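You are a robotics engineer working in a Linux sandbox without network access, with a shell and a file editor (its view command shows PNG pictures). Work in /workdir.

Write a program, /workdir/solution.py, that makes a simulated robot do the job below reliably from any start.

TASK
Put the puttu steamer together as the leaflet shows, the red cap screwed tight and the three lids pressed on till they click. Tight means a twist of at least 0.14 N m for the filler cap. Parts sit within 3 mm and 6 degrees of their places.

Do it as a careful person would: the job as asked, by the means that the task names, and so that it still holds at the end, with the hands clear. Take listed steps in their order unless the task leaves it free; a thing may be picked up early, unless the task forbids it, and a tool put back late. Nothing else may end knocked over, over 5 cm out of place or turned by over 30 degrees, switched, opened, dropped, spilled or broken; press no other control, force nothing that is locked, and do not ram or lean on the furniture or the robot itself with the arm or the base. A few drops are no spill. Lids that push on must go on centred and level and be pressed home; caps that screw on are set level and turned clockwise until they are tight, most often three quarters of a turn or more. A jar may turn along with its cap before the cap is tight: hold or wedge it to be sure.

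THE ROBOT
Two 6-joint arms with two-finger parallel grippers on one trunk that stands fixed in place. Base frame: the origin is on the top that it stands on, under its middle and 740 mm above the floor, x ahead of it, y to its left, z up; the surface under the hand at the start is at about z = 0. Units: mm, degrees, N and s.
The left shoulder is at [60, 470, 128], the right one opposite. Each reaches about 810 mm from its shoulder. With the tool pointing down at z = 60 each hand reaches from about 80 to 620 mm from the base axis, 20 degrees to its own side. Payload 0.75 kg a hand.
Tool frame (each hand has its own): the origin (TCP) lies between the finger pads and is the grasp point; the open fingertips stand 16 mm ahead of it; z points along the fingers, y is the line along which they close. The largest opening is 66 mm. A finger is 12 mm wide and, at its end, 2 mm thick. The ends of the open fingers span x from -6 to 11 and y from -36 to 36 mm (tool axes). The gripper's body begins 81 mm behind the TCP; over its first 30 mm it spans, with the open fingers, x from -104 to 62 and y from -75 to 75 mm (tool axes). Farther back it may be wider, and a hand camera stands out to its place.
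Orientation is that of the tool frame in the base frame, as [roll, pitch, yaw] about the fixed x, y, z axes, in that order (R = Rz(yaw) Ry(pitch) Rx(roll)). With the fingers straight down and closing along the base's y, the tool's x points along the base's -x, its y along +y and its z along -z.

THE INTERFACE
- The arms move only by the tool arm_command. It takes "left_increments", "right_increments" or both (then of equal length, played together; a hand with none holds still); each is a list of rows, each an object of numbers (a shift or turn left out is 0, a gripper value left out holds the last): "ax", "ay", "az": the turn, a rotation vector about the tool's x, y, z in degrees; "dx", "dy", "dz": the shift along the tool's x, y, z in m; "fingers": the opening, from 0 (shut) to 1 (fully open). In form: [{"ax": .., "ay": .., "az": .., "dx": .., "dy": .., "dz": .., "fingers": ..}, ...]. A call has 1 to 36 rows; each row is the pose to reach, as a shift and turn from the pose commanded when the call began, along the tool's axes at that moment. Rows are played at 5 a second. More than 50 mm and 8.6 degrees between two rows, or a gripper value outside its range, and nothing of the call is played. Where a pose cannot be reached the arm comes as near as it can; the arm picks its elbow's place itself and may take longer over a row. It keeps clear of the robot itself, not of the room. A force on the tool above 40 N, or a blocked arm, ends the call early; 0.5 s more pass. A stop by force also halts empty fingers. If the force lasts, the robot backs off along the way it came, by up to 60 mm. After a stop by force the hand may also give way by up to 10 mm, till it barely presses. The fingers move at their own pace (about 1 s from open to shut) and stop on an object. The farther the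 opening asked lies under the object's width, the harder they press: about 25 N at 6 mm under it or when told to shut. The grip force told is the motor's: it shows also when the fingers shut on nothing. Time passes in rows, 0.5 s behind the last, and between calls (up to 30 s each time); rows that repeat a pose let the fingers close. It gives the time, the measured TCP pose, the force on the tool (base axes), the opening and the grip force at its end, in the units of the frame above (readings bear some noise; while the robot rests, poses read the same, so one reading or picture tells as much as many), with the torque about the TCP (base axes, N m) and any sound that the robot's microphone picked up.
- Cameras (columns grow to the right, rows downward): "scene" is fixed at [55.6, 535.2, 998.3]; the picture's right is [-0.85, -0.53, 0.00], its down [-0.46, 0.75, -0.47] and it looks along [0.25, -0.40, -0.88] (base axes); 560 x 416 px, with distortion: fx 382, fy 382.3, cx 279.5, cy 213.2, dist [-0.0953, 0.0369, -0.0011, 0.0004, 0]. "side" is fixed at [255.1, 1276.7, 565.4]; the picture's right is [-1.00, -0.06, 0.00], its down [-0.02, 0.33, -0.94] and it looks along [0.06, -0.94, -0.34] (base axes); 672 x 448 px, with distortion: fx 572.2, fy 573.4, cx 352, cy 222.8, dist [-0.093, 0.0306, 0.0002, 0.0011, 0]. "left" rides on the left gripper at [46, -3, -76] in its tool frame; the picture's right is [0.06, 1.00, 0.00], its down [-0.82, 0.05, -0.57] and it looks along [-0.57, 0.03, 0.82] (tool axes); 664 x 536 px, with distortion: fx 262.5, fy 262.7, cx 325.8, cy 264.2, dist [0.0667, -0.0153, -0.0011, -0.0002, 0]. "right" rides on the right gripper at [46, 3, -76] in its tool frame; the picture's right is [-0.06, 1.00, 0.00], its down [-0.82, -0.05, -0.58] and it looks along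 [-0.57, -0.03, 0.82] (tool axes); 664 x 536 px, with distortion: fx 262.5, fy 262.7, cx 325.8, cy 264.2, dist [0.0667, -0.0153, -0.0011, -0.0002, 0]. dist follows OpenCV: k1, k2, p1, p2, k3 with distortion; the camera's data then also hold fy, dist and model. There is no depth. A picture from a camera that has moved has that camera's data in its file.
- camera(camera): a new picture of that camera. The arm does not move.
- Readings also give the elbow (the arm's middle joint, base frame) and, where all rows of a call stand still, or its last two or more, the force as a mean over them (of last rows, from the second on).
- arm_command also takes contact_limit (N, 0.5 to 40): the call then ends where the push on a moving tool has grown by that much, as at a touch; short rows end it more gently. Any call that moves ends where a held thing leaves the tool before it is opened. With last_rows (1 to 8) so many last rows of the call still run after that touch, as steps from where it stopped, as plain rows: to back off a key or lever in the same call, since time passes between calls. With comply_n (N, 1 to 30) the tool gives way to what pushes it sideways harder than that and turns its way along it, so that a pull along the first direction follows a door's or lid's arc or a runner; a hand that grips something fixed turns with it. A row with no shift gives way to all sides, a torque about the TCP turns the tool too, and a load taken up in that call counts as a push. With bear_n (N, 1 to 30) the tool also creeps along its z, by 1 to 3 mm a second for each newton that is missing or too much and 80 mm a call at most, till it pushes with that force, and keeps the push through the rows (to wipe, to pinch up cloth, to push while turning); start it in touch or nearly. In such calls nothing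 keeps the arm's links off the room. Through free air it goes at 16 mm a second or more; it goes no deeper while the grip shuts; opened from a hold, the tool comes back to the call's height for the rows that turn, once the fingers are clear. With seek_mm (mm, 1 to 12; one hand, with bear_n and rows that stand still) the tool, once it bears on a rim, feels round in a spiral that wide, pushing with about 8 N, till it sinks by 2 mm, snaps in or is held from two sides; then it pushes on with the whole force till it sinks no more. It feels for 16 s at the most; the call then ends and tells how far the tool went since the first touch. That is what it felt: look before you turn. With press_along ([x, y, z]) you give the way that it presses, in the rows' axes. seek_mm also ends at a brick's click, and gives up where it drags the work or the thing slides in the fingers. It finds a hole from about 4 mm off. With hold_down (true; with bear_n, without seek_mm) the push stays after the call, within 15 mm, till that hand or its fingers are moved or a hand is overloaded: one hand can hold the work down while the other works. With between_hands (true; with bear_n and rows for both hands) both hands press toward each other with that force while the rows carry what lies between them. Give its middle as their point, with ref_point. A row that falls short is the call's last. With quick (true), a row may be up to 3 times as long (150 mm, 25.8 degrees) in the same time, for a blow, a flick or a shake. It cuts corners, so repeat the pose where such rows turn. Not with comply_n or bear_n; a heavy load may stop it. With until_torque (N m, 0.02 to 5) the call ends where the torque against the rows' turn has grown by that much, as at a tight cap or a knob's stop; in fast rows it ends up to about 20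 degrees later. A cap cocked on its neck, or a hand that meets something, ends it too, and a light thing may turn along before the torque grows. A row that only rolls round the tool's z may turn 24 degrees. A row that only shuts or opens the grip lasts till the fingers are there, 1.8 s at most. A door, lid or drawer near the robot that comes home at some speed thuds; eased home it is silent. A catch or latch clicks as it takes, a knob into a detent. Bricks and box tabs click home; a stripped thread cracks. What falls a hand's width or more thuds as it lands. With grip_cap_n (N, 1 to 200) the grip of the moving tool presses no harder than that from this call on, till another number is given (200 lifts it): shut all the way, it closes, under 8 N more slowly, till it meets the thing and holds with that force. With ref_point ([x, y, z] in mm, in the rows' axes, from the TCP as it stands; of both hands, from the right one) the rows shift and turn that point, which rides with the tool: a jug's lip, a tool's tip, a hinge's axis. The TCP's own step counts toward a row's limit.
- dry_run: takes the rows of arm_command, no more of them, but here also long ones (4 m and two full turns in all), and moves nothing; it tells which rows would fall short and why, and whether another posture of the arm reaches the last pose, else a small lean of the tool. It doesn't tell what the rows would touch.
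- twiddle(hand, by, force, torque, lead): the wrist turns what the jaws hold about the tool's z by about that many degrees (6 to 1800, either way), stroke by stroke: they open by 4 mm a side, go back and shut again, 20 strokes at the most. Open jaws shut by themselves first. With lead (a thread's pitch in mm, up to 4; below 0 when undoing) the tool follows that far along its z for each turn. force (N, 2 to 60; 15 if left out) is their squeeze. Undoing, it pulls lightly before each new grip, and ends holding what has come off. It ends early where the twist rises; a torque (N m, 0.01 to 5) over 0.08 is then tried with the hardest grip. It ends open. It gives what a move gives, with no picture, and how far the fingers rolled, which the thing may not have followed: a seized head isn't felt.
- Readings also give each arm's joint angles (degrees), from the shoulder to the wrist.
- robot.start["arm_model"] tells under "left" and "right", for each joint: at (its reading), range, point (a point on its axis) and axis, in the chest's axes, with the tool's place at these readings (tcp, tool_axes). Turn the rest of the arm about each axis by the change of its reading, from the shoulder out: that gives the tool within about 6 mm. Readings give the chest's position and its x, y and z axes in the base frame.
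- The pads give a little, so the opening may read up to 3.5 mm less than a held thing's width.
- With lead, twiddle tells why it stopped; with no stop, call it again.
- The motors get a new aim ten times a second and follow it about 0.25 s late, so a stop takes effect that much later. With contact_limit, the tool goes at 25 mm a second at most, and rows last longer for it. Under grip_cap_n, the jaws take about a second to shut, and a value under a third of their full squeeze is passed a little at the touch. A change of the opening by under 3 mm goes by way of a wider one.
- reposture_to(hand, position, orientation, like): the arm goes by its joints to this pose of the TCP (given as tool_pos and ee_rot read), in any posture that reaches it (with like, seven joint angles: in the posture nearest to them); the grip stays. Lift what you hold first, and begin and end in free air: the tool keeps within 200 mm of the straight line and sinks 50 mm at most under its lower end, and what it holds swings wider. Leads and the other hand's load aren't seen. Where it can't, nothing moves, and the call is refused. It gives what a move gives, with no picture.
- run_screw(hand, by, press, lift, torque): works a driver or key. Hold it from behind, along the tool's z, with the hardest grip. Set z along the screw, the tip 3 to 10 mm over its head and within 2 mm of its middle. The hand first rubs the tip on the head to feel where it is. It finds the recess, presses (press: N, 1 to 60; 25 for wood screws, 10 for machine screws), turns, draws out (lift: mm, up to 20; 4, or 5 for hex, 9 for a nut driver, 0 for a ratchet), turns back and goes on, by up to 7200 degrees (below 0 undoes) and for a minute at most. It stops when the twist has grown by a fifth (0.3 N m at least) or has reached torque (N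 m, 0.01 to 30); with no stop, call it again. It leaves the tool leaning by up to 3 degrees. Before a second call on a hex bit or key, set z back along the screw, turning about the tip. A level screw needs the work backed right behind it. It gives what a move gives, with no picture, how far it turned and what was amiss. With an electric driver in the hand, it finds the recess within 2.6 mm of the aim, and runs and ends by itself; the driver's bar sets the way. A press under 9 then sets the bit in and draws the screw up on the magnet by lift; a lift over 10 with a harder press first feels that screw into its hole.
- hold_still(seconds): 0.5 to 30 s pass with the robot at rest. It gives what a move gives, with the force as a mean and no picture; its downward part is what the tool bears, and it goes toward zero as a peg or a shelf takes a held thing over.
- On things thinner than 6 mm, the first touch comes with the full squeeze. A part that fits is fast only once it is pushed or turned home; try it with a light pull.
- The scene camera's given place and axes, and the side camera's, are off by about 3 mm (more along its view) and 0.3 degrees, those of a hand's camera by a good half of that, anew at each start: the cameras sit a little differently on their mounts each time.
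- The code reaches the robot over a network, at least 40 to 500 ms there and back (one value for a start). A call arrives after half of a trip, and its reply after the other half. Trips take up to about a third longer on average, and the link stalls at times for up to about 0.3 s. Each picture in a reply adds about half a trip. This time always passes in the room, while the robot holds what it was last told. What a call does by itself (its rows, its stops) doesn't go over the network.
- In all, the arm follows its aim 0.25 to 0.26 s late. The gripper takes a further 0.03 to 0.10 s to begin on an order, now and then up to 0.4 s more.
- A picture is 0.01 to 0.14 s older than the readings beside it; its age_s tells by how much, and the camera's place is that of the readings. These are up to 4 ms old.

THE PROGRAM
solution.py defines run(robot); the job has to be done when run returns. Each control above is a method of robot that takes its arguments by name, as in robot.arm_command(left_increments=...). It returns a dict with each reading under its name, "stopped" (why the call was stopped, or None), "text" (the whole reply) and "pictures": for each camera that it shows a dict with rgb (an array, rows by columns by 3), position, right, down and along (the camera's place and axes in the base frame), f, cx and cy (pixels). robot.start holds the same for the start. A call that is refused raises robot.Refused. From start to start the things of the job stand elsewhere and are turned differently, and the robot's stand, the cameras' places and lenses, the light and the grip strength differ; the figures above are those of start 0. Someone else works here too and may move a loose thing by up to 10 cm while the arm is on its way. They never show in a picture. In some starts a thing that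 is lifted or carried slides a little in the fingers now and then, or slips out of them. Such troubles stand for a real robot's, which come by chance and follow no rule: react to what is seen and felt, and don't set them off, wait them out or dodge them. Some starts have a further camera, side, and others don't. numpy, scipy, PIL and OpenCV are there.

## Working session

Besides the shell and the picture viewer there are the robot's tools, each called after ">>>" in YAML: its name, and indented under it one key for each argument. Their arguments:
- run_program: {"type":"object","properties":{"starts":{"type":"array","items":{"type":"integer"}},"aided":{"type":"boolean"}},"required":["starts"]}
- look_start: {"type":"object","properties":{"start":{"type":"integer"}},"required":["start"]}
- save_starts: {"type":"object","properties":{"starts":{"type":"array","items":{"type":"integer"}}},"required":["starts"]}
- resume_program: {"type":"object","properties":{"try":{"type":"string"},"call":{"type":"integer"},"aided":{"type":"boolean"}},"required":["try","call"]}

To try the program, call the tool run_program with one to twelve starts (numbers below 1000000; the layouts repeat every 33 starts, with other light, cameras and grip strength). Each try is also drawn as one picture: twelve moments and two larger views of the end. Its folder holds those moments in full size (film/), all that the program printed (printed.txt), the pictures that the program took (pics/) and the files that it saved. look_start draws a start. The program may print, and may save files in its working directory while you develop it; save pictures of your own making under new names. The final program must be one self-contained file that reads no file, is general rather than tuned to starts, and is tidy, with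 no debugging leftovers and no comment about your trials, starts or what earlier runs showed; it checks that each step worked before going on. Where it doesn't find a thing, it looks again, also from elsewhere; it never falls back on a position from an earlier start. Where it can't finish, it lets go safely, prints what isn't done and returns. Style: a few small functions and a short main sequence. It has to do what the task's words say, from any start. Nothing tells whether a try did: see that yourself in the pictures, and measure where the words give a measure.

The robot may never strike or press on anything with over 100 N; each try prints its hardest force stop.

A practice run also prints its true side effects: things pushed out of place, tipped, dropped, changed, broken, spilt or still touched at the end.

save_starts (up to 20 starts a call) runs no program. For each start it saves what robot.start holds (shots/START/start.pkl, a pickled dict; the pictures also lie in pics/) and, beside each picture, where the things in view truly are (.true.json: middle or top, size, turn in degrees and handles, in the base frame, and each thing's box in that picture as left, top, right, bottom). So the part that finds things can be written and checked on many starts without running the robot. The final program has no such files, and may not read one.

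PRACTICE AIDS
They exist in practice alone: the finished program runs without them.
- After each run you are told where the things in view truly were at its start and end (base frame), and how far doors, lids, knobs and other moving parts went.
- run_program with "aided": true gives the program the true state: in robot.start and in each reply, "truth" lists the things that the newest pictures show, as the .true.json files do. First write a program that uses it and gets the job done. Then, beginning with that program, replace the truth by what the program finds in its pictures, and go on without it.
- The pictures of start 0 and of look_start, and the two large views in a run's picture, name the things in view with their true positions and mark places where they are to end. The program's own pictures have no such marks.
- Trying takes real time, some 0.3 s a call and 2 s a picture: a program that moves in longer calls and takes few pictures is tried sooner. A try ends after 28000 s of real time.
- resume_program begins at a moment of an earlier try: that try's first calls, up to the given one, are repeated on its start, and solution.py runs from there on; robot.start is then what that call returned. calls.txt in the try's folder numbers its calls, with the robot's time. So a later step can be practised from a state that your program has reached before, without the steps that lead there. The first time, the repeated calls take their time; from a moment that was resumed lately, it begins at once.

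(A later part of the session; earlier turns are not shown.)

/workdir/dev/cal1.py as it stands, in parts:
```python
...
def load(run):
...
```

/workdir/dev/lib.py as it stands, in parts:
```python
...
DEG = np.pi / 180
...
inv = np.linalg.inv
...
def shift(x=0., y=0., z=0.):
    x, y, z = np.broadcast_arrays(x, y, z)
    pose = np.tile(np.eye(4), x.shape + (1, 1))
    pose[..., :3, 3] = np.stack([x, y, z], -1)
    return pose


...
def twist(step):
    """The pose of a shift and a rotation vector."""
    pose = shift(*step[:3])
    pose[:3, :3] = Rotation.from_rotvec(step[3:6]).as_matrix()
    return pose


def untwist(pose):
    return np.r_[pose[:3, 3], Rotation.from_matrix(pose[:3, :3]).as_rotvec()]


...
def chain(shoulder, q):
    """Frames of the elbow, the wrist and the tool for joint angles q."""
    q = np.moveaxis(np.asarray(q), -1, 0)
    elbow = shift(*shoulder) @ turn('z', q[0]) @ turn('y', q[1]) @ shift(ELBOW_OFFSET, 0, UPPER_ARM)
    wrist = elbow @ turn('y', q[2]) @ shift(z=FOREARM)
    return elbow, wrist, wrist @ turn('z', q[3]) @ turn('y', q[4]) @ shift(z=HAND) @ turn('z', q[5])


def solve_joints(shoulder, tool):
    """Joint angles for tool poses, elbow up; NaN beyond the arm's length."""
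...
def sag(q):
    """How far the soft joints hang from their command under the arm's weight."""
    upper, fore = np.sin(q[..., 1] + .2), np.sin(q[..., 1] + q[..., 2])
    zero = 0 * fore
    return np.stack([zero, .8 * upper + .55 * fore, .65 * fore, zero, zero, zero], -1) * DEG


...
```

>>> run_program:
  starts: [2,3,5,7]
  aided: true

```text
start 2: the program ran to its end; ended at 244 s after 150 calls; force stops 0; side effects: none; picture: runs/006_start2/film.png
truly, at the start (base frame, mm): puttu steamer middle [397.0, 52.0, 50.0], turned -90.0 degrees; puttu tube middle [434.0, 253.0, 75.0], turned -45.0 degrees; stemmed sieve middle [469.0, -119.0, 56.0], turned -84.0 degrees; coir grip middle [319.0, 334.0, 32.0], turned 162.0 degrees; puttu tube middle [141.0, 69.0, 28.0], turned -33.0 degrees; stemmed sieve middle [610.0, -264.0, 13.0], turned 97.0 degrees; coir grip middle [472.0, 430.0, 32.0], turned -11.0 degrees; puttu tube middle [213.0, 281.0, 75.0], turned 35.0 degrees; stemmed sieve middle [396.0, -218.0, 56.0], turned 47.0 degrees; coir grip middle [314.0, 532.0, 20.0], turned -147.0 degrees; filler cap middle [229.0, -77.0, 10.0], turned -81.0 degrees; vented lid middle [322.0, -405.0, 23.0], turned -16.0 degrees; vented lid middle [275.0, -160.0, 28.0], turned 8.0 degrees; vented lid middle [170.0, -162.0, 16.0], turned -168.0 degrees; tube board middle [357.0, 349.0, 6.0], turned -90.0 degrees; sieve board middle [372.0, -245.0, 6.0], turned -90.0 degrees
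truly, at the end (base frame, mm): puttu steamer middle [397.0, 52.0, 50.0], turned -90.0 degrees; puttu tube middle [434.0, 253.0, 75.0], turned -45.0 degrees; stemmed sieve middle [469.0, -119.0, 56.0], turned -84.0 degrees; coir grip middle [319.0, 334.0, 32.0], turned 162.0 degrees; puttu tube middle [141.0, 69.0, 28.0], turned -33.0 degrees; stemmed sieve middle [610.0, -264.0, 13.0], turned 97.0 degrees; coir grip middle [472.0, 430.0, 32.0], turned -11.0 degrees; puttu tube middle [213.0, 281.0, 75.0], turned 35.0 degrees; stemmed sieve middle [396.0, -218.0, 56.0], turned 47.0 degrees; coir grip middle [314.0, 532.0, 20.0], turned -147.0 degrees; filler cap middle [229.0, -77.0, 10.0], turned -81.0 degrees; vented lid middle [322.0, -405.0, 23.0], turned -16.0 degrees; vented lid middle [275.0, -160.0, 28.0], turned 8.0 degrees; vented lid middle [170.0, -162.0, 16.0], turned -168.0 degrees; sieve board middle [372.0, -245.0, 6.0], turned -90.0 degrees; tube board middle [357.0, 349.0, 6.0], turned -90.0 degrees
[[1.4 1.2 2.  2.3 0.6 2.5 2.5 1.  2.5]
 [3.9 1.7 1.1 1.3 0.9 3.5 2.2 2.6 1.2]
 [6.4 3.3 3.  3.  0.7 2.5 1.7 1.5 1.6]
 [2.3 1.7 1.7 3.  1.1 0.4 0.6 0.7 1.3]
 [3.8 1.9 1.5 1.  1.6 1.  0.6 2.7 0.9]]
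[[ 3.1  2.3  2.   1.1  1.9  1.3  1.8  1.5  1. ]
 [ 1.9  0.7  1.   1.4  2.3  2.8  2.4  0.7  1.2]
 [ 2.5  2.   2.6  0.7  1.2  1.6  2.5  1.3  0.9]
 [17.4 27.9 35.  36.8 30.5 -8.1 38.1 38.2 37.6]
 [ 3.3  2.3  2.3  3.5  0.7 -0.4  3.8  1.7  1.6]]

start 3: the program ran to its end; ended at 269 s after 150 calls; force stops 0; side effects: none; picture: runs/006_start3/film.png
truly, at the start (base frame, mm): puttu steamer middle [322.0, -45.0, 50.0], turned -90.0 degrees; puttu tube middle [438.0, 543.0, 28.0], turned -58.0 degrees; stemmed sieve middle [390.0, -238.0, 56.0], turned 89.0 degrees; coir grip middle [203.0, 412.0, 29.0], turned 52.0 degrees; puttu tube middle [37.0, 249.0, 28.0], turned 84.0 degrees; stemmed sieve middle [220.0, -238.0, 56.0], turned -148.0 degrees; coir grip middle [157.0, 127.0, 28.0], turned 33.0 degrees; puttu tube middle [402.0, 273.0, 75.0], turned 149.0 degrees; stemmed sieve middle [207.0, -435.0, 56.0], turned -14.0 degrees; coir grip middle [154.0, -41.0, 20.0], turned -176.0 degrees; filler cap middle [171.0, -329.0, 22.0], turned 10.0 degrees; vented lid middle [440.0, -357.0, 28.0], turned -159.0 degrees; vented lid middle [438.0, -466.0, 28.0], turned 96.0 degrees; vented lid middle [305.0, -499.0, 25.0], turned 105.0 degrees; tube board middle [322.0, 255.0, 6.0], turned -90.0 degrees; sieve board middle [322.0, -345.0, 6.0], turned -90.0 degrees
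truly, at the end (base frame, mm): puttu steamer middle [322.0, -45.0, 50.0], turned -90.0 degrees; puttu tube middle [438.0, 543.0, 28.0], turned -58.0 degrees; stemmed sieve middle [390.0, -238.0, 56.0], turned 89.0 degrees; coir grip middle [203.0, 412.0, 29.0], turned 52.0 degrees; puttu tube middle [37.0, 249.0, 28.0], turned 84.0 degrees; stemmed sieve middle [220.0, -238.0, 56.0], turned -148.0 degrees; coir grip middle [157.0, 127.0, 28.0], turned 33.0 degrees; puttu tube middle [402.0, 273.0, 75.0], turned 149.0 degrees; stemmed sieve middle [207.0, -435.0, 56.0], turned -14.0 degrees; coir grip middle [154.0, -41.0, 20.0], turned -176.0 degrees; filler cap middle [171.0, -329.0, 22.0], turned 10.0 degrees; vented lid middle [440.0, -357.0, 28.0], turned -159.0 degrees; vented lid middle [438.0, -466.0, 28.0], turned 96.0 degrees; vented lid middle [305.0, -499.0, 25.0], turned 105.0 degrees; tube board middle [322.0, 255.0, 6.0], turned -90.0 degrees; steamer leaflet middle [599.0, -11.0, 133.0], turned -89.0 degrees
[[ 3.1  3.7  1.5  1.2  1.7  0.8  3.4  3.   1. ]
 [ 2.2  4.1  2.9  1.9  1.3 -0.1  2.3  1.8  1.9]
 [ 2.6  1.   0.9  0.4  1.   1.9  2.3  2.5  1.7]
 [ 0.9  0.1  0.2  1.2  2.  -0.1  2.9  1.4  2.3]
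 [ 2.7  1.   1.2  1.3  2.1  2.4  1.9  2.6  2.8]]
[[4.3 5.  0.7 1.7 0.7 0.4 1.4 1.  1. ]
 [1.3 1.6 1.6 3.3 1.  1.7 4.7 0.9 3.1]
 [1.8 0.4 3.8 1.6 0.6 2.2 2.6 2.3 1. ]
 [1.1 1.2 3.6 1.4 2.5 3.5 1.8 3.2 2.6]
 [3.1 0.9 1.2 1.  2.  2.2 5.6 3.7 3.7]]

start 5: the program ran to its end; ended at 293 s after 150 calls; force stops 0; side effects: none; picture: runs/006_start5/film.png
truly, at the start (base frame, mm): puttu steamer middle [375.0, -41.0, 50.0], turned -93.0 degrees; puttu tube middle [449.0, 313.0, 75.0], turned -142.0 degrees; stemmed sieve middle [473.0, -535.0, 44.0], turned 177.0 degrees; coir grip middle [357.0, 355.0, 32.0], turned 170.0 degrees; puttu tube middle [73.0, 275.0, 28.0], turned 89.0 degrees; stemmed sieve middle [335.0, -348.0, 56.0], turned 52.0 degrees; coir grip middle [320.0, 177.0, 32.0], turned -9.0 degrees; puttu tube middle [479.0, 210.0, 75.0], turned -133.0 degrees; stemmed sieve middle [420.0, -268.0, 56.0], turned -35.0 degrees; coir grip middle [219.0, 328.0, 32.0], turned 162.0 degrees; filler cap middle [217.0, -30.0, 10.0], turned -61.0 degrees; vented lid middle [514.0, -324.0, 28.0], turned 94.0 degrees; vented lid middle [192.0, -372.0, 22.0], turned 97.0 degrees; vented lid middle [388.0, -528.0, 16.0], turned -49.0 degrees; tube board middle [367.0, 269.0, 6.0], turned -91.0 degrees; steamer leaflet middle [644.0, -67.0, 133.0], turned -91.0 degrees
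truly, at the end (base frame, mm): puttu steamer middle [375.0, -41.0, 50.0], turned -93.0 degrees; puttu tube middle [449.0, 313.0, 75.0], turned -142.0 degrees; stemmed sieve middle [473.0, -535.0, 44.0], turned 177.0 degrees; coir grip middle [357.0, 355.0, 32.0], turned 170.0 degrees; puttu tube middle [73.0, 275.0, 28.0], turned 89.0 degrees; stemmed sieve middle [335.0, -348.0, 56.0], turned 52.0 degrees; coir grip middle [320.0, 177.0, 32.0], turned -9.0 degrees; puttu tube middle [479.0, 210.0, 75.0], turned -133.0 degrees; stemmed sieve middle [420.0, -268.0, 56.0], turned -35.0 degrees; coir grip middle [219.0, 328.0, 32.0], turned 162.0 degrees; filler cap middle [217.0, -30.0, 10.0], turned -61.0 degrees; vented lid middle [514.0, -324.0, 28.0], turned 94.0 degrees; vented lid middle [192.0, -372.0, 22.0], turned 97.0 degrees; vented lid middle [388.0, -528.0, 16.0], turned -49.0 degrees; tube board middle [367.0, 269.0, 6.0], turned -91.0 degrees; sieve board middle [372.0, -345.0, 6.0], turned -90.0 degrees
[[3.8 3.1 0.9 1.1 1.4 2.8 3.2 1.7 0.7]
 [0.5 1.3 1.9 2.1 1.  1.7 2.8 1.7 0.6]
 [2.9 0.5 1.9 4.1 1.5 0.9 2.5 1.  0.8]
 [0.8 0.6 0.8 1.8 1.2 0.4 0.3 1.8 1. ]
 [2.2 0.6 2.1 1.5 1.  1.  1.9 0.4 1.2]]
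[[2.9 3.5 1.8 1.5 0.3 0.3 1.8 1.3 0.8]
 [2.6 1.2 0.7 0.9 0.7 1.2 2.6 2.5 1.1]
 [1.6 1.2 1.1 1.1 0.5 0.6 1.6 1.  0.7]
 [0.9 0.9 1.1 2.7 1.  1.6 0.8 3.  1. ]
 [1.4 2.8 0.6 1.5 1.  1.8 4.  1.2 2.3]]

start 7: the program ran to its end; ended at 245 s after 150 calls; force stops 0; side effects: none; picture: runs/006_start7/film.png
truly, at the start (base frame, mm): puttu steamer middle [383.0, -46.0, 50.0], turned -95.0 degrees; puttu tube middle [440.0, 156.0, 75.0], turned -61.0 degrees; stemmed sieve middle [352.0, -243.0, 56.0], turned -13.0 degrees; coir grip middle [546.0, 369.0, 27.0], turned 180.0 degrees; puttu tube middle [518.0, 290.0, 75.0], turned -167.0 degrees; stemmed sieve middle [274.0, -385.0, 56.0], turned -153.0 degrees; coir grip middle [361.0, 326.0, 32.0], turned -143.0 degrees; puttu tube middle [230.0, 52.0, 63.0], turned 87.0 degrees; stemmed sieve middle [347.0, -520.0, 44.0], turned 27.0 degrees; coir grip middle [231.0, 186.0, 32.0], turned 175.0 degrees; filler cap middle [224.0, -118.0, 10.0], turned 69.0 degrees; vented lid middle [370.0, -379.0, 28.0], turned 58.0 degrees; vented lid middle [542.0, -362.0, 22.0], turned 16.0 degrees; vented lid middle [238.0, -257.0, 28.0], turned 153.0 degrees; tube board middle [372.0, 255.0, 6.0], turned -90.0 degrees; sieve board middle [365.0, -354.0, 6.0], turned -92.0 degrees
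truly, at the end (base frame, mm): puttu steamer middle [383.0, -46.0, 50.0], turned -95.0 degrees; puttu tube middle [440.0, 156.0, 75.0], turned -61.0 degrees; stemmed sieve middle [352.0, -243.0, 56.0], turned -13.0 degrees; coir grip middle [546.0, 369.0, 27.0], turned 180.0 degrees; puttu tube middle [518.0, 290.0, 75.0], turned -167.0 degrees; stemmed sieve middle [274.0, -385.0, 56.0], turned -153.0 degrees; coir grip middle [361.0, 326.0, 32.0], turned -143.0 degrees; puttu tube middle [230.0, 52.0, 63.0], turned 87.0 degrees; stemmed sieve middle [347.0, -520.0, 44.0], turned 27.0 degrees; coir grip middle [231.0, 186.0, 32.0], turned 175.0 degrees; filler cap middle [224.0, -118.0, 10.0], turned 69.0 degrees; vented lid middle [370.0, -379.0, 28.0], turned 58.0 degrees; vented lid middle [542.0, -362.0, 22.0], turned 16.0 degrees; vented lid middle [238.0, -257.0, 28.0], turned 153.0 degrees; tube board middle [372.0, 255.0, 6.0], turned -90.0 degrees; sieve board middle [365.0, -354.0, 6.0], turned -92.0 degrees
[[5.8 5.9 1.8 1.1 0.5 2.8 2.  2.7 1.1]
 [1.4 2.1 2.  1.  1.2 0.5 3.  2.7 0.4]
 [2.9 0.8 1.1 0.9 0.8 1.8 2.1 0.7 0.9]
 [1.4 1.  4.2 0.7 1.8 2.8 0.9 1.8 0.6]
 [5.  0.6 2.2 1.3 1.  0.7 1.4 2.1 0.8]]
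[[4.4 4.4 1.5 1.6 1.6 4.1 2.1 1.3 1.9]
 [1.9 0.9 2.4 0.8 2.  0.9 5.  1.2 0.8]
 [1.9 0.7 0.7 1.2 1.4 0.9 2.  2.9 0.7]
 [2.7 1.8 2.  0.7 0.8 0.2 3.5 0.6 1.2]
 [1.  0.3 0.7 0.7 0.5 2.1 5.8 3.6 2.6]]
```

```bash
cd /workdir; cat > dev/an1.py <<'EOF'
import pickle,sys
sys.path.insert(0,'/workdir/dev')
from lib import *
np.set_printoptions(precision=2,suppress=True,linewidth=200)
log=pickle.load(open(sys.argv[1]+'/log.pkl','rb'))
for i,(n,k,r) in enumerate(log):
    if n=='arm_command':
        t=r['text']
        side='left' if 'left_increments' in k else 'right'
        rows=k[side+'_increments']
        first=t.split('\n')[0][:200]
        print(i,side,len(rows),r[side+'_tool_pos'],r[side+'_ee_rot'],r['stopped'],first)
EOF
python3 dev/an1.py runs/006_start2 | sed -n 60,125p
```

```text
112 left 3 [263.8, 179.7, 208.4] [-179.6, 40.7, 125.4] None clock: 133.2
113 left 3 [263.1, 179.4, 208.2] [-180.0, 40.7, 125.3] None clock: 134.3
114 left 3 [264.2, 180.5, 209.3] [179.7, 40.8, 125.5] None clock: 135.5
115 left 7 [329.2, 174.6, 239.1] [-179.9, 36.9, 134.3] None clock: 137.5
116 left 3 [333.9, 175.2, 241.2] [-179.8, 36.9, 134.8] None clock: 138.7
117 left 3 [333.6, 174.8, 241.3] [179.7, 37.0, 134.5] None clock: 139.8
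118 left 3 [332.5, 173.5, 242.0] [179.8, 37.2, 134.4] None clock: 141.0
119 left 10 [331.4, 172.8, 212.3] [180.0, 37.2, 134.1] None clock: 143.7
120 left 3 [333.6, 175.0, 211.7] [-179.8, 37.2, 134.7] None clock: 144.9
121 left 3 [332.6, 175.0, 208.7] [-179.9, 36.5, 134.8] None clock: 146.0
122 left 3 [333.8, 174.0, 210.8] [-179.6, 36.9, 134.8] None clock: 147.2
123 left 14 [281.0, 468.8, 341.7] [-179.7, 0.2, 179.9] None clock: 150.6
124 right 17 [286.0, -114.7, 250.5] [-180.0, 39.8, -112.1] None clock: 154.6
125 right 3 [287.3, -113.9, 251.3] [179.7, 40.3, -112.6] None clock: 155.7
126 right 3 [288.3, -114.9, 251.7] [-179.8, 40.2, -112.5] None clock: 157.1
127 right 3 [288.1, -114.8, 254.1] [-179.5, 40.6, -112.4] None clock: 158.2
128 right 10 [285.4, -115.5, 224.7] [179.7, 40.4, -113.0] None clock: 160.8
129 right 3 [283.5, -112.8, 222.5] [179.8, 40.2, -112.9] None clock: 162.0
130 right 3 [284.4, -111.5, 221.9] [179.8, 40.2, -112.7] None clock: 163.2
131 right 3 [285.3, -112.0, 222.6] [179.7, 40.3, -112.9] None clock: 164.3
132 right 6 [321.8, -63.4, 224.2] [-179.5, 38.6, -114.1] None clock: 166.1
133 right 3 [322.0, -61.7, 223.3] [-179.7, 38.5, -114.3] None clock: 167.3
134 right 3 [321.3, -60.8, 223.0] [179.8, 38.0, -114.6] None clock: 168.5
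135 right 3 [321.2, -60.3, 223.4] [179.6, 38.2, -114.5] None clock: 169.6
136 right 9 [322.6, -59.7, 196.3] [-179.9, 39.2, -114.4] None clock: 172.0
137 right 3 [323.3, -58.5, 192.1] [-179.5, 38.3, -113.6] None clock: 173.2
138 right 3 [325.4, -57.6, 193.0] [179.9, 38.2, -114.5] None clock: 174.3
139 right 3 [326.4, -57.8, 193.4] [179.8, 38.5, -114.5] None clock: 175.6
140 right 10 [352.2, -222.8, 215.1] [-179.8, 35.8, -114.8] None clock: 178.2
141 right 3 [348.0, -223.2, 214.0] [179.9, 36.1, -114.7] None clock: 179.4
142 right 3 [348.7, -224.7, 212.5] [-179.9, 35.5, -114.8] None clock: 180.6
143 right 3 [349.7, -223.2, 213.7] [-179.9, 35.8, -114.6] None clock: 181.8
144 right 9 [350.9, -224.0, 186.0] [-179.8, 36.3, -114.8] None clock: 184.4
145 right 3 [349.2, -223.9, 183.4] [-179.7, 35.9, -115.0] None clock: 185.5
146 right 3 [347.1, -223.3, 183.3] [179.8, 35.5, -115.3] None clock: 186.7
147 right 3 [346.5, -222.2, 184.4] [179.7, 35.7, -115.2] None clock: 187.9
148 right 10 [311.5, -229.5, 198.4] [-179.4, 35.6, -141.5] stopped in row 8 (right hand): the arm was blocked (upper arm on something outside); the commanded pose is now the measured one clock: 190.0
149 right 6 [318.8, -235.8, 192.0] [-178.8, 37.4, -144.8] stopped in row 4 (right hand): the arm was blocked (upper arm on something outside); the commanded pose is now the measured one clock: 191.6
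150 right 6 [320.9, -240.1, 186.3] [-178.8, 37.7, -147.0] stopped in row 4 (right hand): the arm was blocked (upper arm on something outside); the commanded pose is now the measured one clock: 193.6
151 right 6 [322.6, -243.6, 187.0] [-179.0, 37.5, -149.1] stopped in row 4 (right hand): the arm was blocked (upper arm on something outside); the commanded pose is now the measured one clock: 194.9
152 right 9 [324.2, -249.5, 175.7] [-179.0, 38.4, -151.5] stopped in row 6 (right hand): the arm was blocked (upper arm on something outside); the commanded pose is now the measured one clock: 197.0
153 right 6 [326.8, -250.2, 174.4] [-179.5, 39.7, -153.1] stopped in row 5 (right hand): the arm was blocked (upper arm on something outside); the commanded pose is now the measured one clock: 198.7
154 right 6 [327.2, -250.1, 174.6] [-179.7, 39.9, -153.7] stopped in row 5 (right hand): the arm was blocked (upper arm on something outside); the commanded pose is now the measured one clock: 200.4
155 right 6 [326.9, -249.7, 175.1] [-179.5, 39.8, -153.5] stopped in row 5 (right hand): the arm was blocked (upper arm on something outside); the commanded pose is now the measured one clock: 202.4
156 right 10 [317.9, -49.4, 238.2] [-179.8, 48.9, -142.0] None clock: 205.0
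157 right 3 [318.4, -46.1, 241.6] [179.9, 49.0, -142.0] None clock: 206.2
158 right 3 [319.9, -46.3, 242.3] [179.7, 49.2, -142.2] None clock: 207.3
159 right 3 [321.1, -45.7, 242.9] [179.4, 49.9, -142.6] None clock: 208.5
160 right 10 [319.5, -46.8, 209.9] [179.6, 49.2, -142.2] None clock: 211.1
161 right 3 [321.9, -51.3, 206.7] [-179.7, 48.8, -141.7] None clock: 212.2
162 right 3 [322.1, -52.9, 209.7] [-179.6, 49.0, -141.9] None clock: 213.4
163 right 3 [320.5, -53.0, 211.5] [179.8, 49.1, -142.4] None clock: 214.6
164 right 23 [279.8, -471.5, 339.0] [179.6, 0.4, -179.8] None clock: 219.8
165 left 17 [283.4, 108.2, 253.4] [179.5, 0.1, 90.3] None clock: 223.7
166 right 24 [278.2, -121.0, 304.1] [-179.2, 55.1, -89.3] None clock: 229.1
167 left 5 [282.4, 107.5, 247.4] [-180.0, -0.1, 89.7] None clock: 230.7
170 left 11 [278.1, 109.5, 248.7] [-179.9, 0.3, 44.4] None clock: 233.6
173 left 17 [279.9, 112.0, 249.5] [179.6, -0.3, 134.6] None clock: 237.6
176 left 11 [280.8, 111.5, 250.7] [-180.0, -0.1, -179.8] None clock: 240.5
179 left 11 [280.5, 109.5, 250.4] [-179.7, 0.0, -134.8] None clock: 243.4
```

```bash
cd /workdir; python3 - <<'EOF'
import pickle
log=pickle.load(open('runs/006_start2/log.pkl','rb'))
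for i in (147,148,149,152,155):
    r=log[i][2]; print(r['right_elbow'],r['right_joint angles'],r['right_ft_force'])
print(log[148][2]['text'])
EOF
ls runs/006_start2 runs/006_start2/film
```

```text
[51.0, -475.1, 433.9] [30.8, -13.1, 0.0, 120.0, 27.3, 45.9, -48.5] [0.9, 1.0, -2.7]
[19.0, -514.0, 427.9] [46.9, -22.5, 0.0, 125.4, -8.2, 42.1, 12.9] [-2.2, -1.7, -3.8]
[19.0, -514.0, 427.9] [46.9, -22.5, 0.0, 127.4, -13.1, 39.2, 19.5] [3.8, 2.7, 0.3]
[20.0, -513.0, 428.1] [47.0, -22.4, 0.0, 131.0, -21.0, 36.6, 31.7] [0.7, 0.0, 0.3]
[20.0, -513.0, 428.1] [47.4, -22.4, 0.0, 131.7, -24.0, 35.3, 36.3] [1.3, 1.5, 0.0]
clock: 190.0
left_tool_pos: [280.8, 469.4, 344.7]
left_ee_rot: [-179.7, 0.9, -179.9]
left_ft_force: [2.3, -0.4, 1.6]
left_ft_torque: [-0.02, 0.12, -0.02]
left_opening: 66.0
left_finger_force: 0.0
left_joint angles: [-0.1, -22.3, 0.0, 89.5, 0.3, 112.0, 0.0]
left_elbow: [1.1, 469.9, 427.9]
right_tool_pos: [311.5, -229.5, 198.4]
right_ee_rot: [-179.4, 35.6, -141.5]
right_ft_force: [-2.2, -1.7, -3.8]
right_ft_torque: [0.04, -0.07, -0.05]
right_opening: 66.0
right_finger_force: 0.1
right_joint angles: [46.9, -22.5, 0.0, 125.4, -8.2, 42.1, 12.9]
right_elbow: [19.0, -514.0, 427.9]
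right joints allow a turn about the tool's z of: [160.0, -180.0]
the right upper arm leant on something, up to 50 N
chest position: [-0.1, 0.0, 127.8]
chest axes: [[1.0, 0.0, 0.0], [0.0, 1.0, 0.0], [0.0, 0.0, 1.0]]
hardest press of base, trunk or arm so far: 50 N
stops so far: 1
stopped in row 8 (right hand): the arm was blocked (upper arm on something outside); the commanded pose is now the measured one
runs/006_start2:
calls.txt
film
film.png
log.pkl
pics
printed.txt
solution.py

runs/006_start2/film:
00_0s.png
01_18s.png
02_40s.png
03_62s.png
04_79s.png
05_96s.png
06_108s.png
07_130s.png
08_155s.png
09_182s.png
10_213s.png
11_244s.png
```

View /workdir/runs/006_start2/film.png

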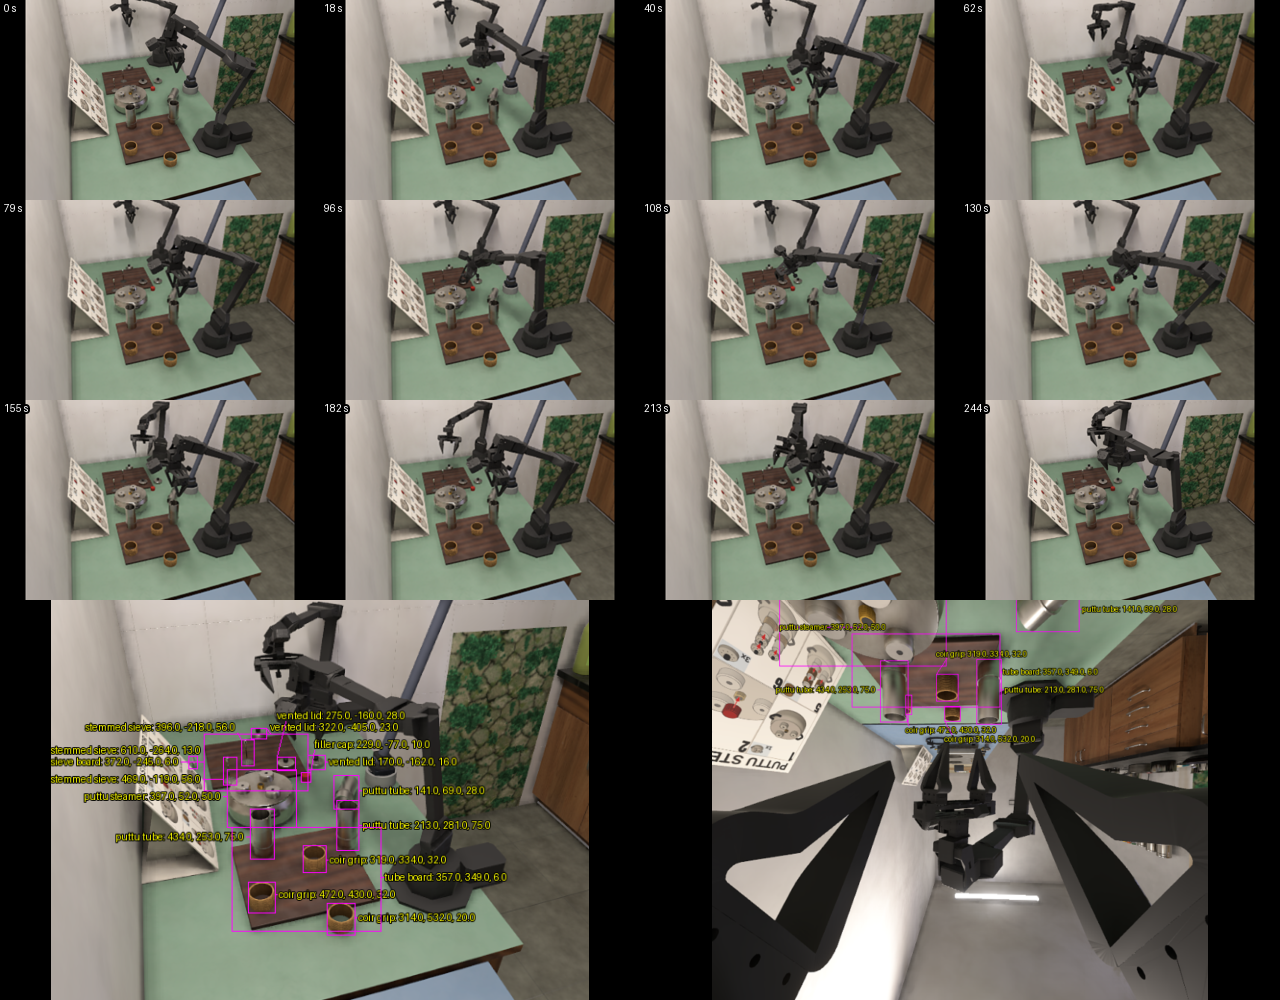

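```bash
cd /workdir; ls runs/006_start2/pics | tail -12; python3 - <<'EOF'
import pickle,cv2,numpy as np
log=pickle.load(open('runs/006_start2/log.pkl','rb'))
ims=[]
for i,(n,k,r) in enumerate(log):
    if n=='note' and r[0]=='gripper':
        p=log[i+1][2]['pictures']['right']['rgb'][::-1,::-1]
        ims.append(cv2.resize(p[130:400,200:440],None,fx=2,fy=2,interpolation=cv2.INTER_CUBIC))
ims.append(ims[0]*0)
im=np.vstack([np.hstack(ims[:3]),np.hstack(ims[3:6])])
im=(255*(im/255.)**.6).astype(np.uint8)
cv2.imwrite('view/a.png',im[...,::-1])
print(log[0][2]['arm_model']['right']['range'])
EOF
```

```text
069_right.json
069_right.png
172_right.json
172_right.png
174_right.json
174_right.png
176_right.json
176_right.png
178_right.json
178_right.png
181_right.json
181_right.png
[[-175.0, 175.0], [-104.0, 70.0], [0.0, 0.0], [2.0, 178.0], [-175.0, 175.0], [-105.0, 126.0], [-175.0, 175.0]]
```

View /workdir/view/a.png

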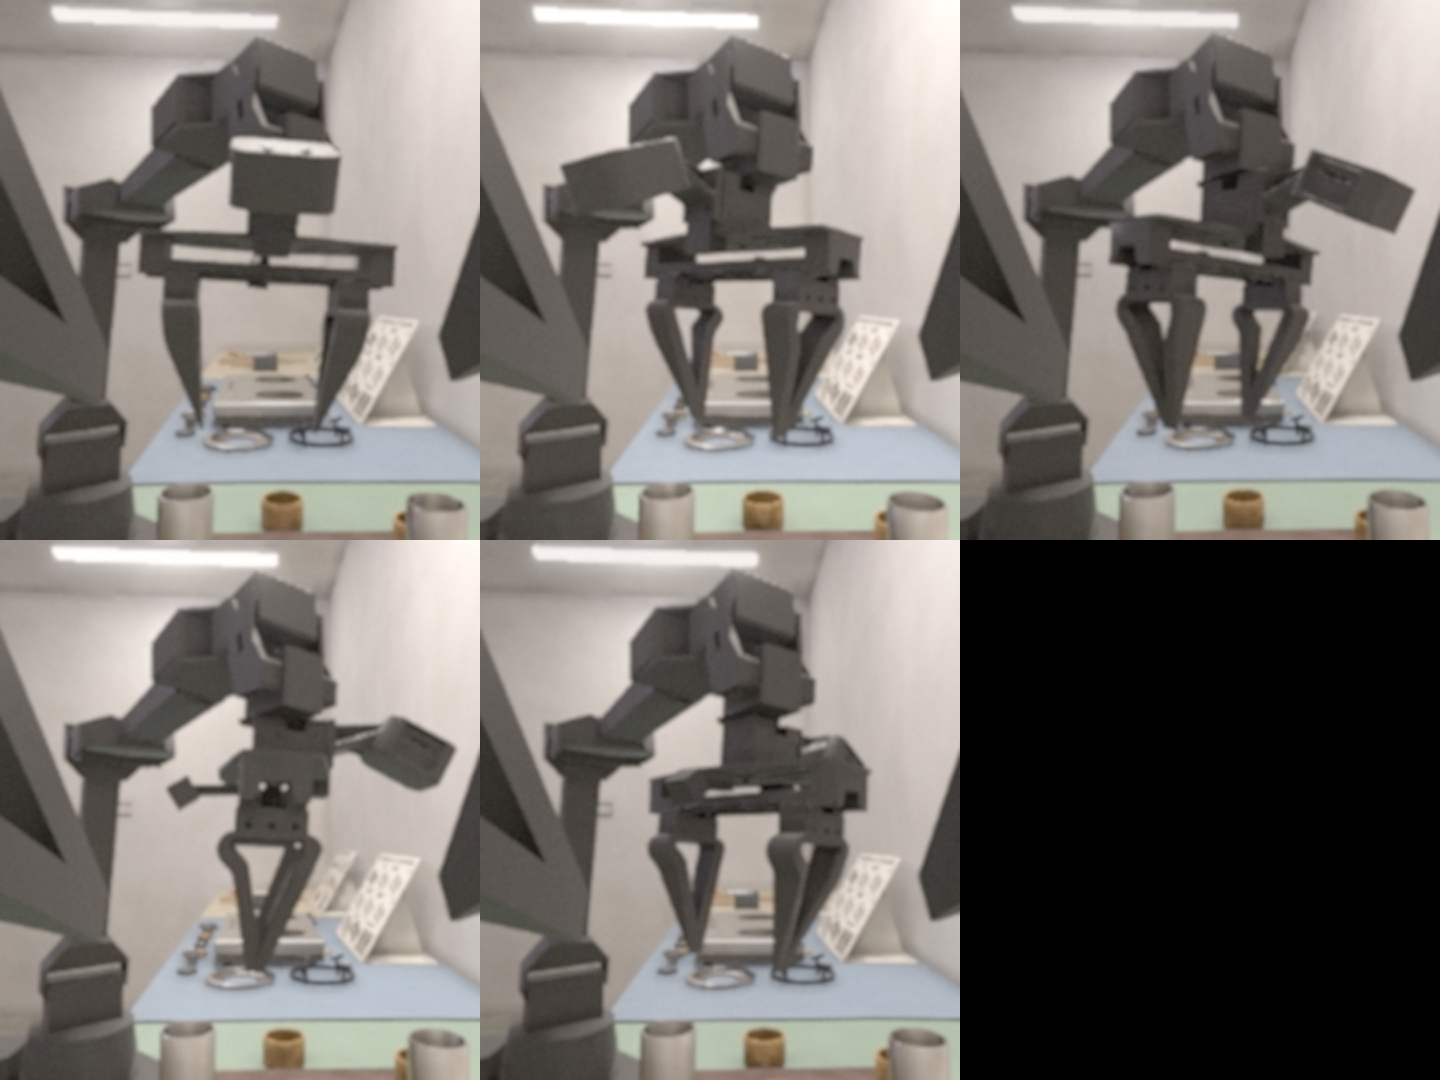

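```bash
cd /workdir
cat > dev/an2.py <<'EOF'
import pickle,sys
sys.path.insert(0,'/workdir/dev')
from lib import *
np.set_printoptions(precision=2,suppress=True,linewidth=220,floatmode='fixed',sign=' ')
def pose(r,s):
    T=shift(*r[s+'_tool_pos']);T[:3,:3]=Rotation.from_euler('xyz',r[s+'_ee_rot'],degrees=True).as_matrix();return T
def series(run):
    log=pickle.load(open(run+'/log.pkl','rb'))
    st=log[0][2]
    cmd={s:pose(st,s) for s in('left','right')}
    sh={s:np.add(st['arm_model'][s]['point'][1],st['chest position']) for s in cmd}
    out=[]
    for i,(n,k,r) in enumerate(log):
        if n=='arm_command':
            s='left' if 'left_increments' in k else 'right'
            w=k[s+'_increments'][-1]
            cmd[s]=cmd[s]@twist(np.array([w['dx']*1e3,w['dy']*1e3,w['dz']*1e3,w['ax']*DEG,w['ay']*DEG,w['az']*DEG]))
            if r['stopped']: cmd[s]=pose(r,s)
            out.append((i,s,len(k[s+'_increments']),solve_joints(sh[s],cmd[s])/DEG,solve_joints(sh[s],pose(r,s))/DEG,r))
    return out
if __name__=='__main__':
    prev={}
    for i,s,n,c,m,r in series(sys.argv[1]):
        if s in prev and int(sys.argv[2])<=i<int(sys.argv[3]):
            print(i,s[0],'%2d'%n,'dc',np.clip(c-prev[s][0],-9,9),'dm',np.clip(m-prev[s][1],-9,9),'c-m',c-m+sag(m*DEG)/DEG)
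        prev[s]=c,m
EOF
python3 dev/an2.py runs/006_start3 82 125
```

```text
83 l 24 dc [-9.00  9.00  9.00  9.00 -9.00 -9.00] dm [-9.00  9.00  8.27  9.00 -9.00 -9.00] c-m [-0.08  1.28  0.65 -0.17 -0.53  0.31]
84 l  3 dc [ 0.48  0.42 -0.66 -0.15 -0.46  0.59] dm [ 0.06  0.48  0.05 -0.08 -0.77  0.27] c-m [ 0.33  1.22 -0.06 -0.23 -0.22  0.63]
85 l  3 dc [ 0.21 -0.72 -0.40 -0.02  0.31  0.33] dm [ 0.16  0.03 -0.54 -0.47  0.26  0.89] c-m [ 0.37  0.47  0.09  0.22 -0.17  0.07]
86 l  3 dc [ 0.05 -0.09  0.66  0.46  0.05 -0.57] dm [ 0.05 -0.12  0.15  0.87 -0.03 -0.63] c-m [ 0.38  0.50  0.59 -0.19 -0.09  0.13]
87 l 10 dc [ 0.00  2.47  3.69  4.24 -3.97 -5.87] dm [ 0.14  1.77  3.61  4.33 -3.77 -6.13] c-m [ 0.24  1.21  0.65 -0.28 -0.29  0.39]
88 l  3 dc [ 0.25 -1.07  0.55 -0.27 -0.28  0.58] dm [ 0.29 -0.12  0.86 -0.08 -0.89  0.40] c-m [ 0.20  0.25  0.33 -0.47  0.32  0.57]
89 l  3 dc [-0.48 -0.24 -0.67 -0.19  0.60  0.04] dm [ 0.01 -0.03 -0.35 -0.66  0.85  0.63] c-m [-0.29  0.05  0.01 -0.01  0.07 -0.02]
90 l  3 dc [-0.19 -0.21  0.66  0.46 -0.25 -0.59] dm [-0.12 -0.15  0.02  0.58 -0.16 -0.62] c-m [-0.36 -0.01  0.66 -0.12 -0.02  0.01]
91 l 12 dc [ 9.00 -9.00 -4.32 -9.00  9.00  9.00] dm [ 9.00 -9.00 -3.78 -9.00  9.00  9.00] c-m [ 0.25 -0.16  0.16  0.16  0.12  0.17]
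92 l  3 dc [ 0.29 -0.21  0.66 -0.23 -0.20  0.11] dm [ 0.30 -0.43  0.11 -0.32 -0.21  0.54] c-m [ 0.24  0.05  0.71  0.25  0.13 -0.26]
93 l  3 dc [ 0.00  0.71  0.34  0.16 -0.01 -0.48] dm [ 0.07  0.03  0.12  0.03  0.05 -0.51] c-m [ 0.18  0.74  0.93  0.38  0.07 -0.23]
94 l  3 dc [-0.48  0.19  0.21  0.05 -0.05  0.48] dm [ 0.01 -0.05  0.38  0.26  0.12  0.07] c-m [-0.31  0.99  0.76  0.17 -0.09  0.18]
95 l 10 dc [-0.06  0.78  5.20 -1.17 -5.76  1.55] dm [-0.08  0.65  5.07 -1.06 -5.46  1.77] c-m [-0.29  1.11  0.88  0.06 -0.39 -0.04]
96 l  3 dc [-0.66 -1.13  0.58  0.49 -0.46 -1.31] dm [-0.29  0.00  0.21 -0.12 -0.18 -0.37] c-m [-0.66 -0.02  1.25  0.66 -0.67 -0.98]
97 l  3 dc [-0.37 -0.40  0.30  0.47 -0.28 -0.69] dm [-0.54 -0.46  0.68  0.51 -0.69 -0.83] c-m [-0.50  0.04  0.87  0.62 -0.26 -0.84]
98 l  3 dc [ 0.49  0.71 -0.65 -0.16  0.40  0.49] dm [ 0.03 -0.01  0.03 -0.10  0.01  0.18] c-m [-0.04  0.77  0.19  0.55  0.13 -0.53]
99 l  8 dc [-9.00  9.00 -9.00  9.00  2.38 -9.00] dm [-9.00  9.00 -9.00  9.00  2.44 -9.00] c-m [-0.26  1.32 -0.23  0.26  0.06 -0.57]
100 l  3 dc [ 0.48  0.44 -0.48  0.06 -0.16  0.47] dm [-0.06  0.49 -0.57  0.35 -0.16 -0.11] c-m [ 0.28  1.28 -0.14 -0.03  0.07  0.02]
101 l  3 dc [ 0.14 -0.72  0.66 -0.30  0.16  0.19] dm [ 0.05  0.02 -0.07 -0.12  0.13  0.04] c-m [ 0.37  0.54  0.59 -0.22  0.09  0.16]
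102 l  3 dc [ 0.09 -0.06  0.16 -0.18 -0.16  0.14] dm [ 0.03  0.00  0.05 -0.04  0.04  0.04] c-m [ 0.43  0.48  0.69 -0.35 -0.11  0.26]
103 l 10 dc [ 0.03  1.04  5.32  0.78 -5.60 -1.50] dm [ 0.18  0.17  5.25  0.60 -5.59 -1.18] c-m [ 0.29  1.35  0.77 -0.18 -0.12 -0.06]
104 l  3 dc [ 0.24  0.38 -0.92 -0.35  0.21  0.82] dm [ 0.25  0.29 -0.07 -0.61  0.39  0.53] c-m [ 0.28  1.44 -0.08  0.09 -0.30  0.23]
105 l  3 dc [-0.47  0.09 -0.19  0.40 -0.34 -0.47] dm [ 0.03  0.33 -0.47  0.62 -0.47 -0.17] c-m [-0.22  1.21  0.21 -0.13 -0.18 -0.07]
106 l  3 dc [-0.15 -0.72  0.66 -0.21  0.16  0.48] dm [-0.18 -0.01  0.19  0.05 -0.17 -0.19] c-m [-0.20  0.50  0.68 -0.38  0.15  0.60]
107 l 10 dc [ 7.25 -9.00  9.00 -8.83 -1.78  9.00] dm [ 6.59 -9.00  9.00 -8.80 -1.53  9.00] c-m [ 0.46  0.48  0.47 -0.41 -0.09  0.66]
108 l  3 dc [ 0.12 -0.05  0.11 -0.14 -0.41 -0.48] dm [ 0.03 -0.08  0.14  0.07 -0.46 -0.33] c-m [ 0.55  0.51  0.44 -0.61 -0.05  0.51]
109 l  3 dc [ 0.09  0.72 -0.66 -0.19  0.16  0.47] dm [ 0.07  0.02 -0.01 -0.22 -0.00  0.22] c-m [ 0.57  1.21 -0.21 -0.59  0.12  0.76]
110 l  3 dc [ 0.02  0.02 -0.02  0.16  0.05  0.09] dm [ 0.16  0.23 -0.07 -0.24  0.14  0.60] c-m [ 0.43  1.01 -0.16 -0.19  0.02  0.25]
111 l  9 dc [-0.46  1.02  5.72  0.19 -6.23 -0.44] dm [-0.04  1.15  4.88 -0.55 -6.33  0.34] c-m [ 0.01  0.88  0.67  0.55  0.12 -0.53]
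112 l  3 dc [-0.67 -0.58  0.11  1.42  0.15 -1.80] dm [-0.31 -0.01  0.08  1.67 -0.07 -2.03] c-m [-0.35  0.30  0.69  0.30  0.34 -0.29]
113 l  3 dc [-0.37 -0.19  0.02 -0.24  0.21  0.49] dm [-0.38 -0.12  0.18  0.15  0.03  0.12] c-m [-0.34  0.23  0.53 -0.09  0.52  0.07]
114 l  3 dc [ 0.00 -0.07 -0.66 -0.37  0.17  0.09] dm [ 0.00 -0.10 -0.09 -0.47  0.68  0.23] c-m [-0.34  0.26 -0.05  0.02  0.01 -0.07]
115 l  7 dc [ 7.52  9.00 -9.00  1.78  9.00 -3.07] dm [ 7.13  9.00 -9.00  1.22  9.00 -2.36] c-m [ 0.05  1.41 -0.55  0.58  0.21 -0.78]
116 l  3 dc [-0.47  0.45 -0.57  0.34  0.11 -0.30] dm [-0.04  0.31 -0.37  0.59 -0.02 -0.83] c-m [-0.39  1.55 -0.76  0.33  0.34 -0.25]
117 l  3 dc [-0.02  0.14 -0.20 -0.23  0.12  0.51] dm [ 0.03  0.28 -0.28 -0.08 -0.00 -0.00] c-m [-0.44  1.42 -0.68  0.17  0.46  0.26]
118 l  3 dc [-0.05 -0.72  0.66 -0.15  0.12  0.51] dm [ 0.01  0.03 -0.08 -0.50  0.63  0.91] c-m [-0.50  0.67  0.06  0.52 -0.04 -0.14]
119 l  9 dc [-0.01  1.46  5.10  0.59 -6.34 -0.81] dm [-0.08  0.93  4.52  0.26 -6.15 -0.46] c-m [-0.43  1.21  0.63  0.85 -0.23 -0.50]
120 l  3 dc [ 0.69 -0.64  0.49  0.16 -0.21  0.51] dm [-0.05  0.06  0.19  0.50 -0.13 -0.03] c-m [ 0.31  0.50  0.93  0.50 -0.31  0.04]
121 l  3 dc [ 0.29 -0.16  0.30 -0.37 -0.08  0.07] dm [ 0.32 -0.03  0.67 -0.27 -0.56  0.44] c-m [ 0.28  0.36  0.55  0.41  0.17 -0.33]
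122 l  3 dc [-0.48 -0.13 -0.66 -0.12  0.48 -0.47] dm [-0.02 -0.17  0.00 -0.17  0.46 -0.69] c-m [-0.18  0.39 -0.11  0.45  0.18 -0.11]
123 l 14 dc [ 9.00 -9.00 -9.00 -1.57  9.00  3.28] dm [ 9.00 -9.00 -9.00 -2.26  9.00  4.01] c-m [-0.99  0.36 -0.64  1.14  0.41 -0.84]
124 r 17 dc [ 9.00  9.00  9.00  9.00 -9.00 -9.00] dm [ 9.00  9.00  9.00  9.00 -9.00 -9.00] c-m [ 0.03  0.95  0.80  0.50  0.09 -0.52]
```

```bash
cd /workdir; cat > dev/an3.py <<'EOF'
from an2 import *
prev={}
D=[]
for i,s,n,c,m,r in series(sys.argv[1]):
    g=-1 if s=='left' else 1
    j=np.delete(r[s+'_joint angles'],2)*[g,1,1,g,1,g]
    T=chain(np.array([60,470*-g,128.]),j*DEG)[2]
    D.append(np.r_[j-m,untwist(inv(T)@pose(r,s))/[1,1,1,DEG,DEG,DEG]])
    if s in prev and int(sys.argv[2])<=i<int(sys.argv[3]):
        print(i,s[0],'%2d'%n,'dc',np.clip(c-prev[s][0],-9,9),'dj',np.clip(j-prev[s][1],-9,9),'c-j',c-j+sag(m*DEG)/DEG)
    prev[s]=c,j
print(np.mean(D,0),np.std(D,0))
EOF
cd dev; python3 an3.py ../runs/006_start3 99 123
```

```text
99 l  8 dc [-9.00  9.00 -9.00  9.00  2.38 -9.00] dj [-9.00  9.00 -9.00  9.00  2.60 -9.00] c-j [-0.23  1.21 -0.10  0.31 -0.15 -0.60]
100 l  3 dc [ 0.48  0.44 -0.48  0.06 -0.16  0.47] dj [ 0.00  0.40 -0.60  0.30 -0.20  0.00] c-j [ 0.25  1.26  0.02  0.07 -0.11 -0.12]
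101 l  3 dc [ 0.14 -0.72  0.66 -0.30  0.16  0.19] dj [ 0.00  0.00  0.00  0.00  0.10  0.00] c-j [ 0.38  0.54  0.68 -0.23 -0.05  0.06]
102 l  3 dc [ 0.09 -0.06  0.16 -0.18 -0.16  0.14] dj [ 0.00  0.00  0.10  0.00  0.00 -0.10] c-j [ 0.47  0.48  0.73 -0.42 -0.21  0.30]
103 l 10 dc [ 0.03  1.04  5.32  0.78 -5.60 -1.50] dj [ 0.20  0.20  5.20  0.50 -5.60 -1.00] c-j [ 0.31  1.32  0.85 -0.14 -0.21 -0.19]
104 l  3 dc [ 0.24  0.38 -0.92 -0.35  0.21  0.82] dj [ 0.30  0.30 -0.10 -0.60  0.30  0.50] c-j [ 0.25  1.41  0.03  0.11 -0.30  0.13]
105 l  3 dc [-0.47  0.09 -0.19  0.40 -0.34 -0.47] dj [ 0.00  0.30 -0.40  0.70 -0.40 -0.30] c-j [-0.23  1.20  0.24 -0.18 -0.24 -0.05]
106 l  3 dc [-0.15 -0.72  0.66 -0.21  0.16  0.48] dj [-0.20  0.00  0.10 -0.10 -0.10  0.00] c-j [-0.18  0.49  0.80 -0.29  0.02  0.44]
107 l 10 dc [ 7.25 -9.00  9.00 -8.83 -1.78  9.00] dj [ 6.70 -9.00  9.00 -8.90 -1.60  9.00] c-j [ 0.37  0.49  0.53 -0.22 -0.16  0.31]
108 l  3 dc [ 0.12 -0.05  0.11 -0.14 -0.41 -0.48] dj [ 0.00  0.00  0.10  0.10 -0.40 -0.40] c-j [ 0.49  0.43  0.54 -0.46 -0.17  0.23]
109 l  3 dc [ 0.09  0.72 -0.66 -0.19  0.16  0.47] dj [ 0.00  0.00  0.00  0.00 -0.10  0.00] c-j [ 0.58  1.16 -0.12 -0.66  0.08  0.70]
110 l  3 dc [ 0.02  0.02 -0.02  0.16  0.05  0.09] dj [ 0.20  0.20  0.00 -0.30  0.10  0.50] c-j [ 0.40  0.97 -0.14 -0.19  0.03  0.29]
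111 l  9 dc [-0.46  1.02  5.72  0.19 -6.23 -0.44] dj [-0.10  1.10  4.90 -0.40 -6.20  0.30] c-j [ 0.04  0.90  0.67  0.40  0.00 -0.45]
112 l  3 dc [-0.67 -0.58  0.11  1.42  0.15 -1.80] dj [-0.20  0.00  0.10  1.50 -0.20 -1.90] c-j [-0.43  0.31  0.67  0.32  0.35 -0.35]
113 l  3 dc [-0.37 -0.19  0.02 -0.24  0.21  0.49] dj [-0.40  0.00  0.10  0.00  0.20  0.30] c-j [-0.40  0.12  0.60  0.08  0.36 -0.16]
114 l  3 dc [ 0.00 -0.07 -0.66 -0.37  0.17  0.09] dj [ 0.00 -0.20 -0.10 -0.40  0.50  0.10] c-j [-0.40  0.25  0.03  0.11  0.04 -0.17]
115 l  7 dc [ 7.52  9.00 -9.00  1.78  9.00 -3.07] dj [ 7.10  9.00 -9.00  1.30  9.00 -2.40] c-j [ 0.02  1.34 -0.49  0.59  0.25 -0.84]
116 l  3 dc [-0.47  0.45 -0.57  0.34  0.11 -0.30] dj [ 0.00  0.30 -0.40  0.50  0.10 -0.70] c-j [-0.45  1.49 -0.66  0.43  0.26 -0.44]
117 l  3 dc [-0.02  0.14 -0.20 -0.23  0.12  0.51] dj [ 0.00  0.30 -0.30  0.00  0.00 -0.10] c-j [-0.47  1.33 -0.56  0.20  0.39  0.17]
118 l  3 dc [-0.05 -0.72  0.66 -0.15  0.12  0.51] dj [ 0.00  0.00  0.00 -0.50  0.60  0.90] c-j [-0.52  0.62  0.10  0.54 -0.09 -0.22]
119 l  9 dc [-0.01  1.46  5.10  0.59 -6.34 -0.81] dj [-0.10  0.90  4.40  0.40 -6.10 -0.60] c-j [-0.42  1.18  0.79  0.74 -0.33 -0.44]
120 l  3 dc [ 0.69 -0.64  0.49  0.16 -0.21  0.51] dj [ 0.00  0.10  0.30  0.40 -0.10  0.10] c-j [ 0.26  0.44  0.97  0.49 -0.44 -0.03]
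121 l  3 dc [ 0.29 -0.16  0.30 -0.37 -0.08  0.07] dj [ 0.30  0.00  0.60 -0.30 -0.50  0.40] c-j [ 0.25  0.27  0.67  0.42 -0.02 -0.36]
122 l  3 dc [-0.48 -0.13 -0.66 -0.12  0.48 -0.47] dj [ 0.00 -0.20  0.10 -0.20  0.30 -0.50] c-j [-0.23  0.34 -0.09  0.50  0.16 -0.32]
[-0.00  0.04 -0.07 -0.00  0.07  0.01 -0.04  0.03  0.02 -0.00 -0.04 -0.01] [ 0.05  0.04  0.05  0.07  0.06  0.11  0.26  0.24  0.24  0.04  0.06  0.07]
```

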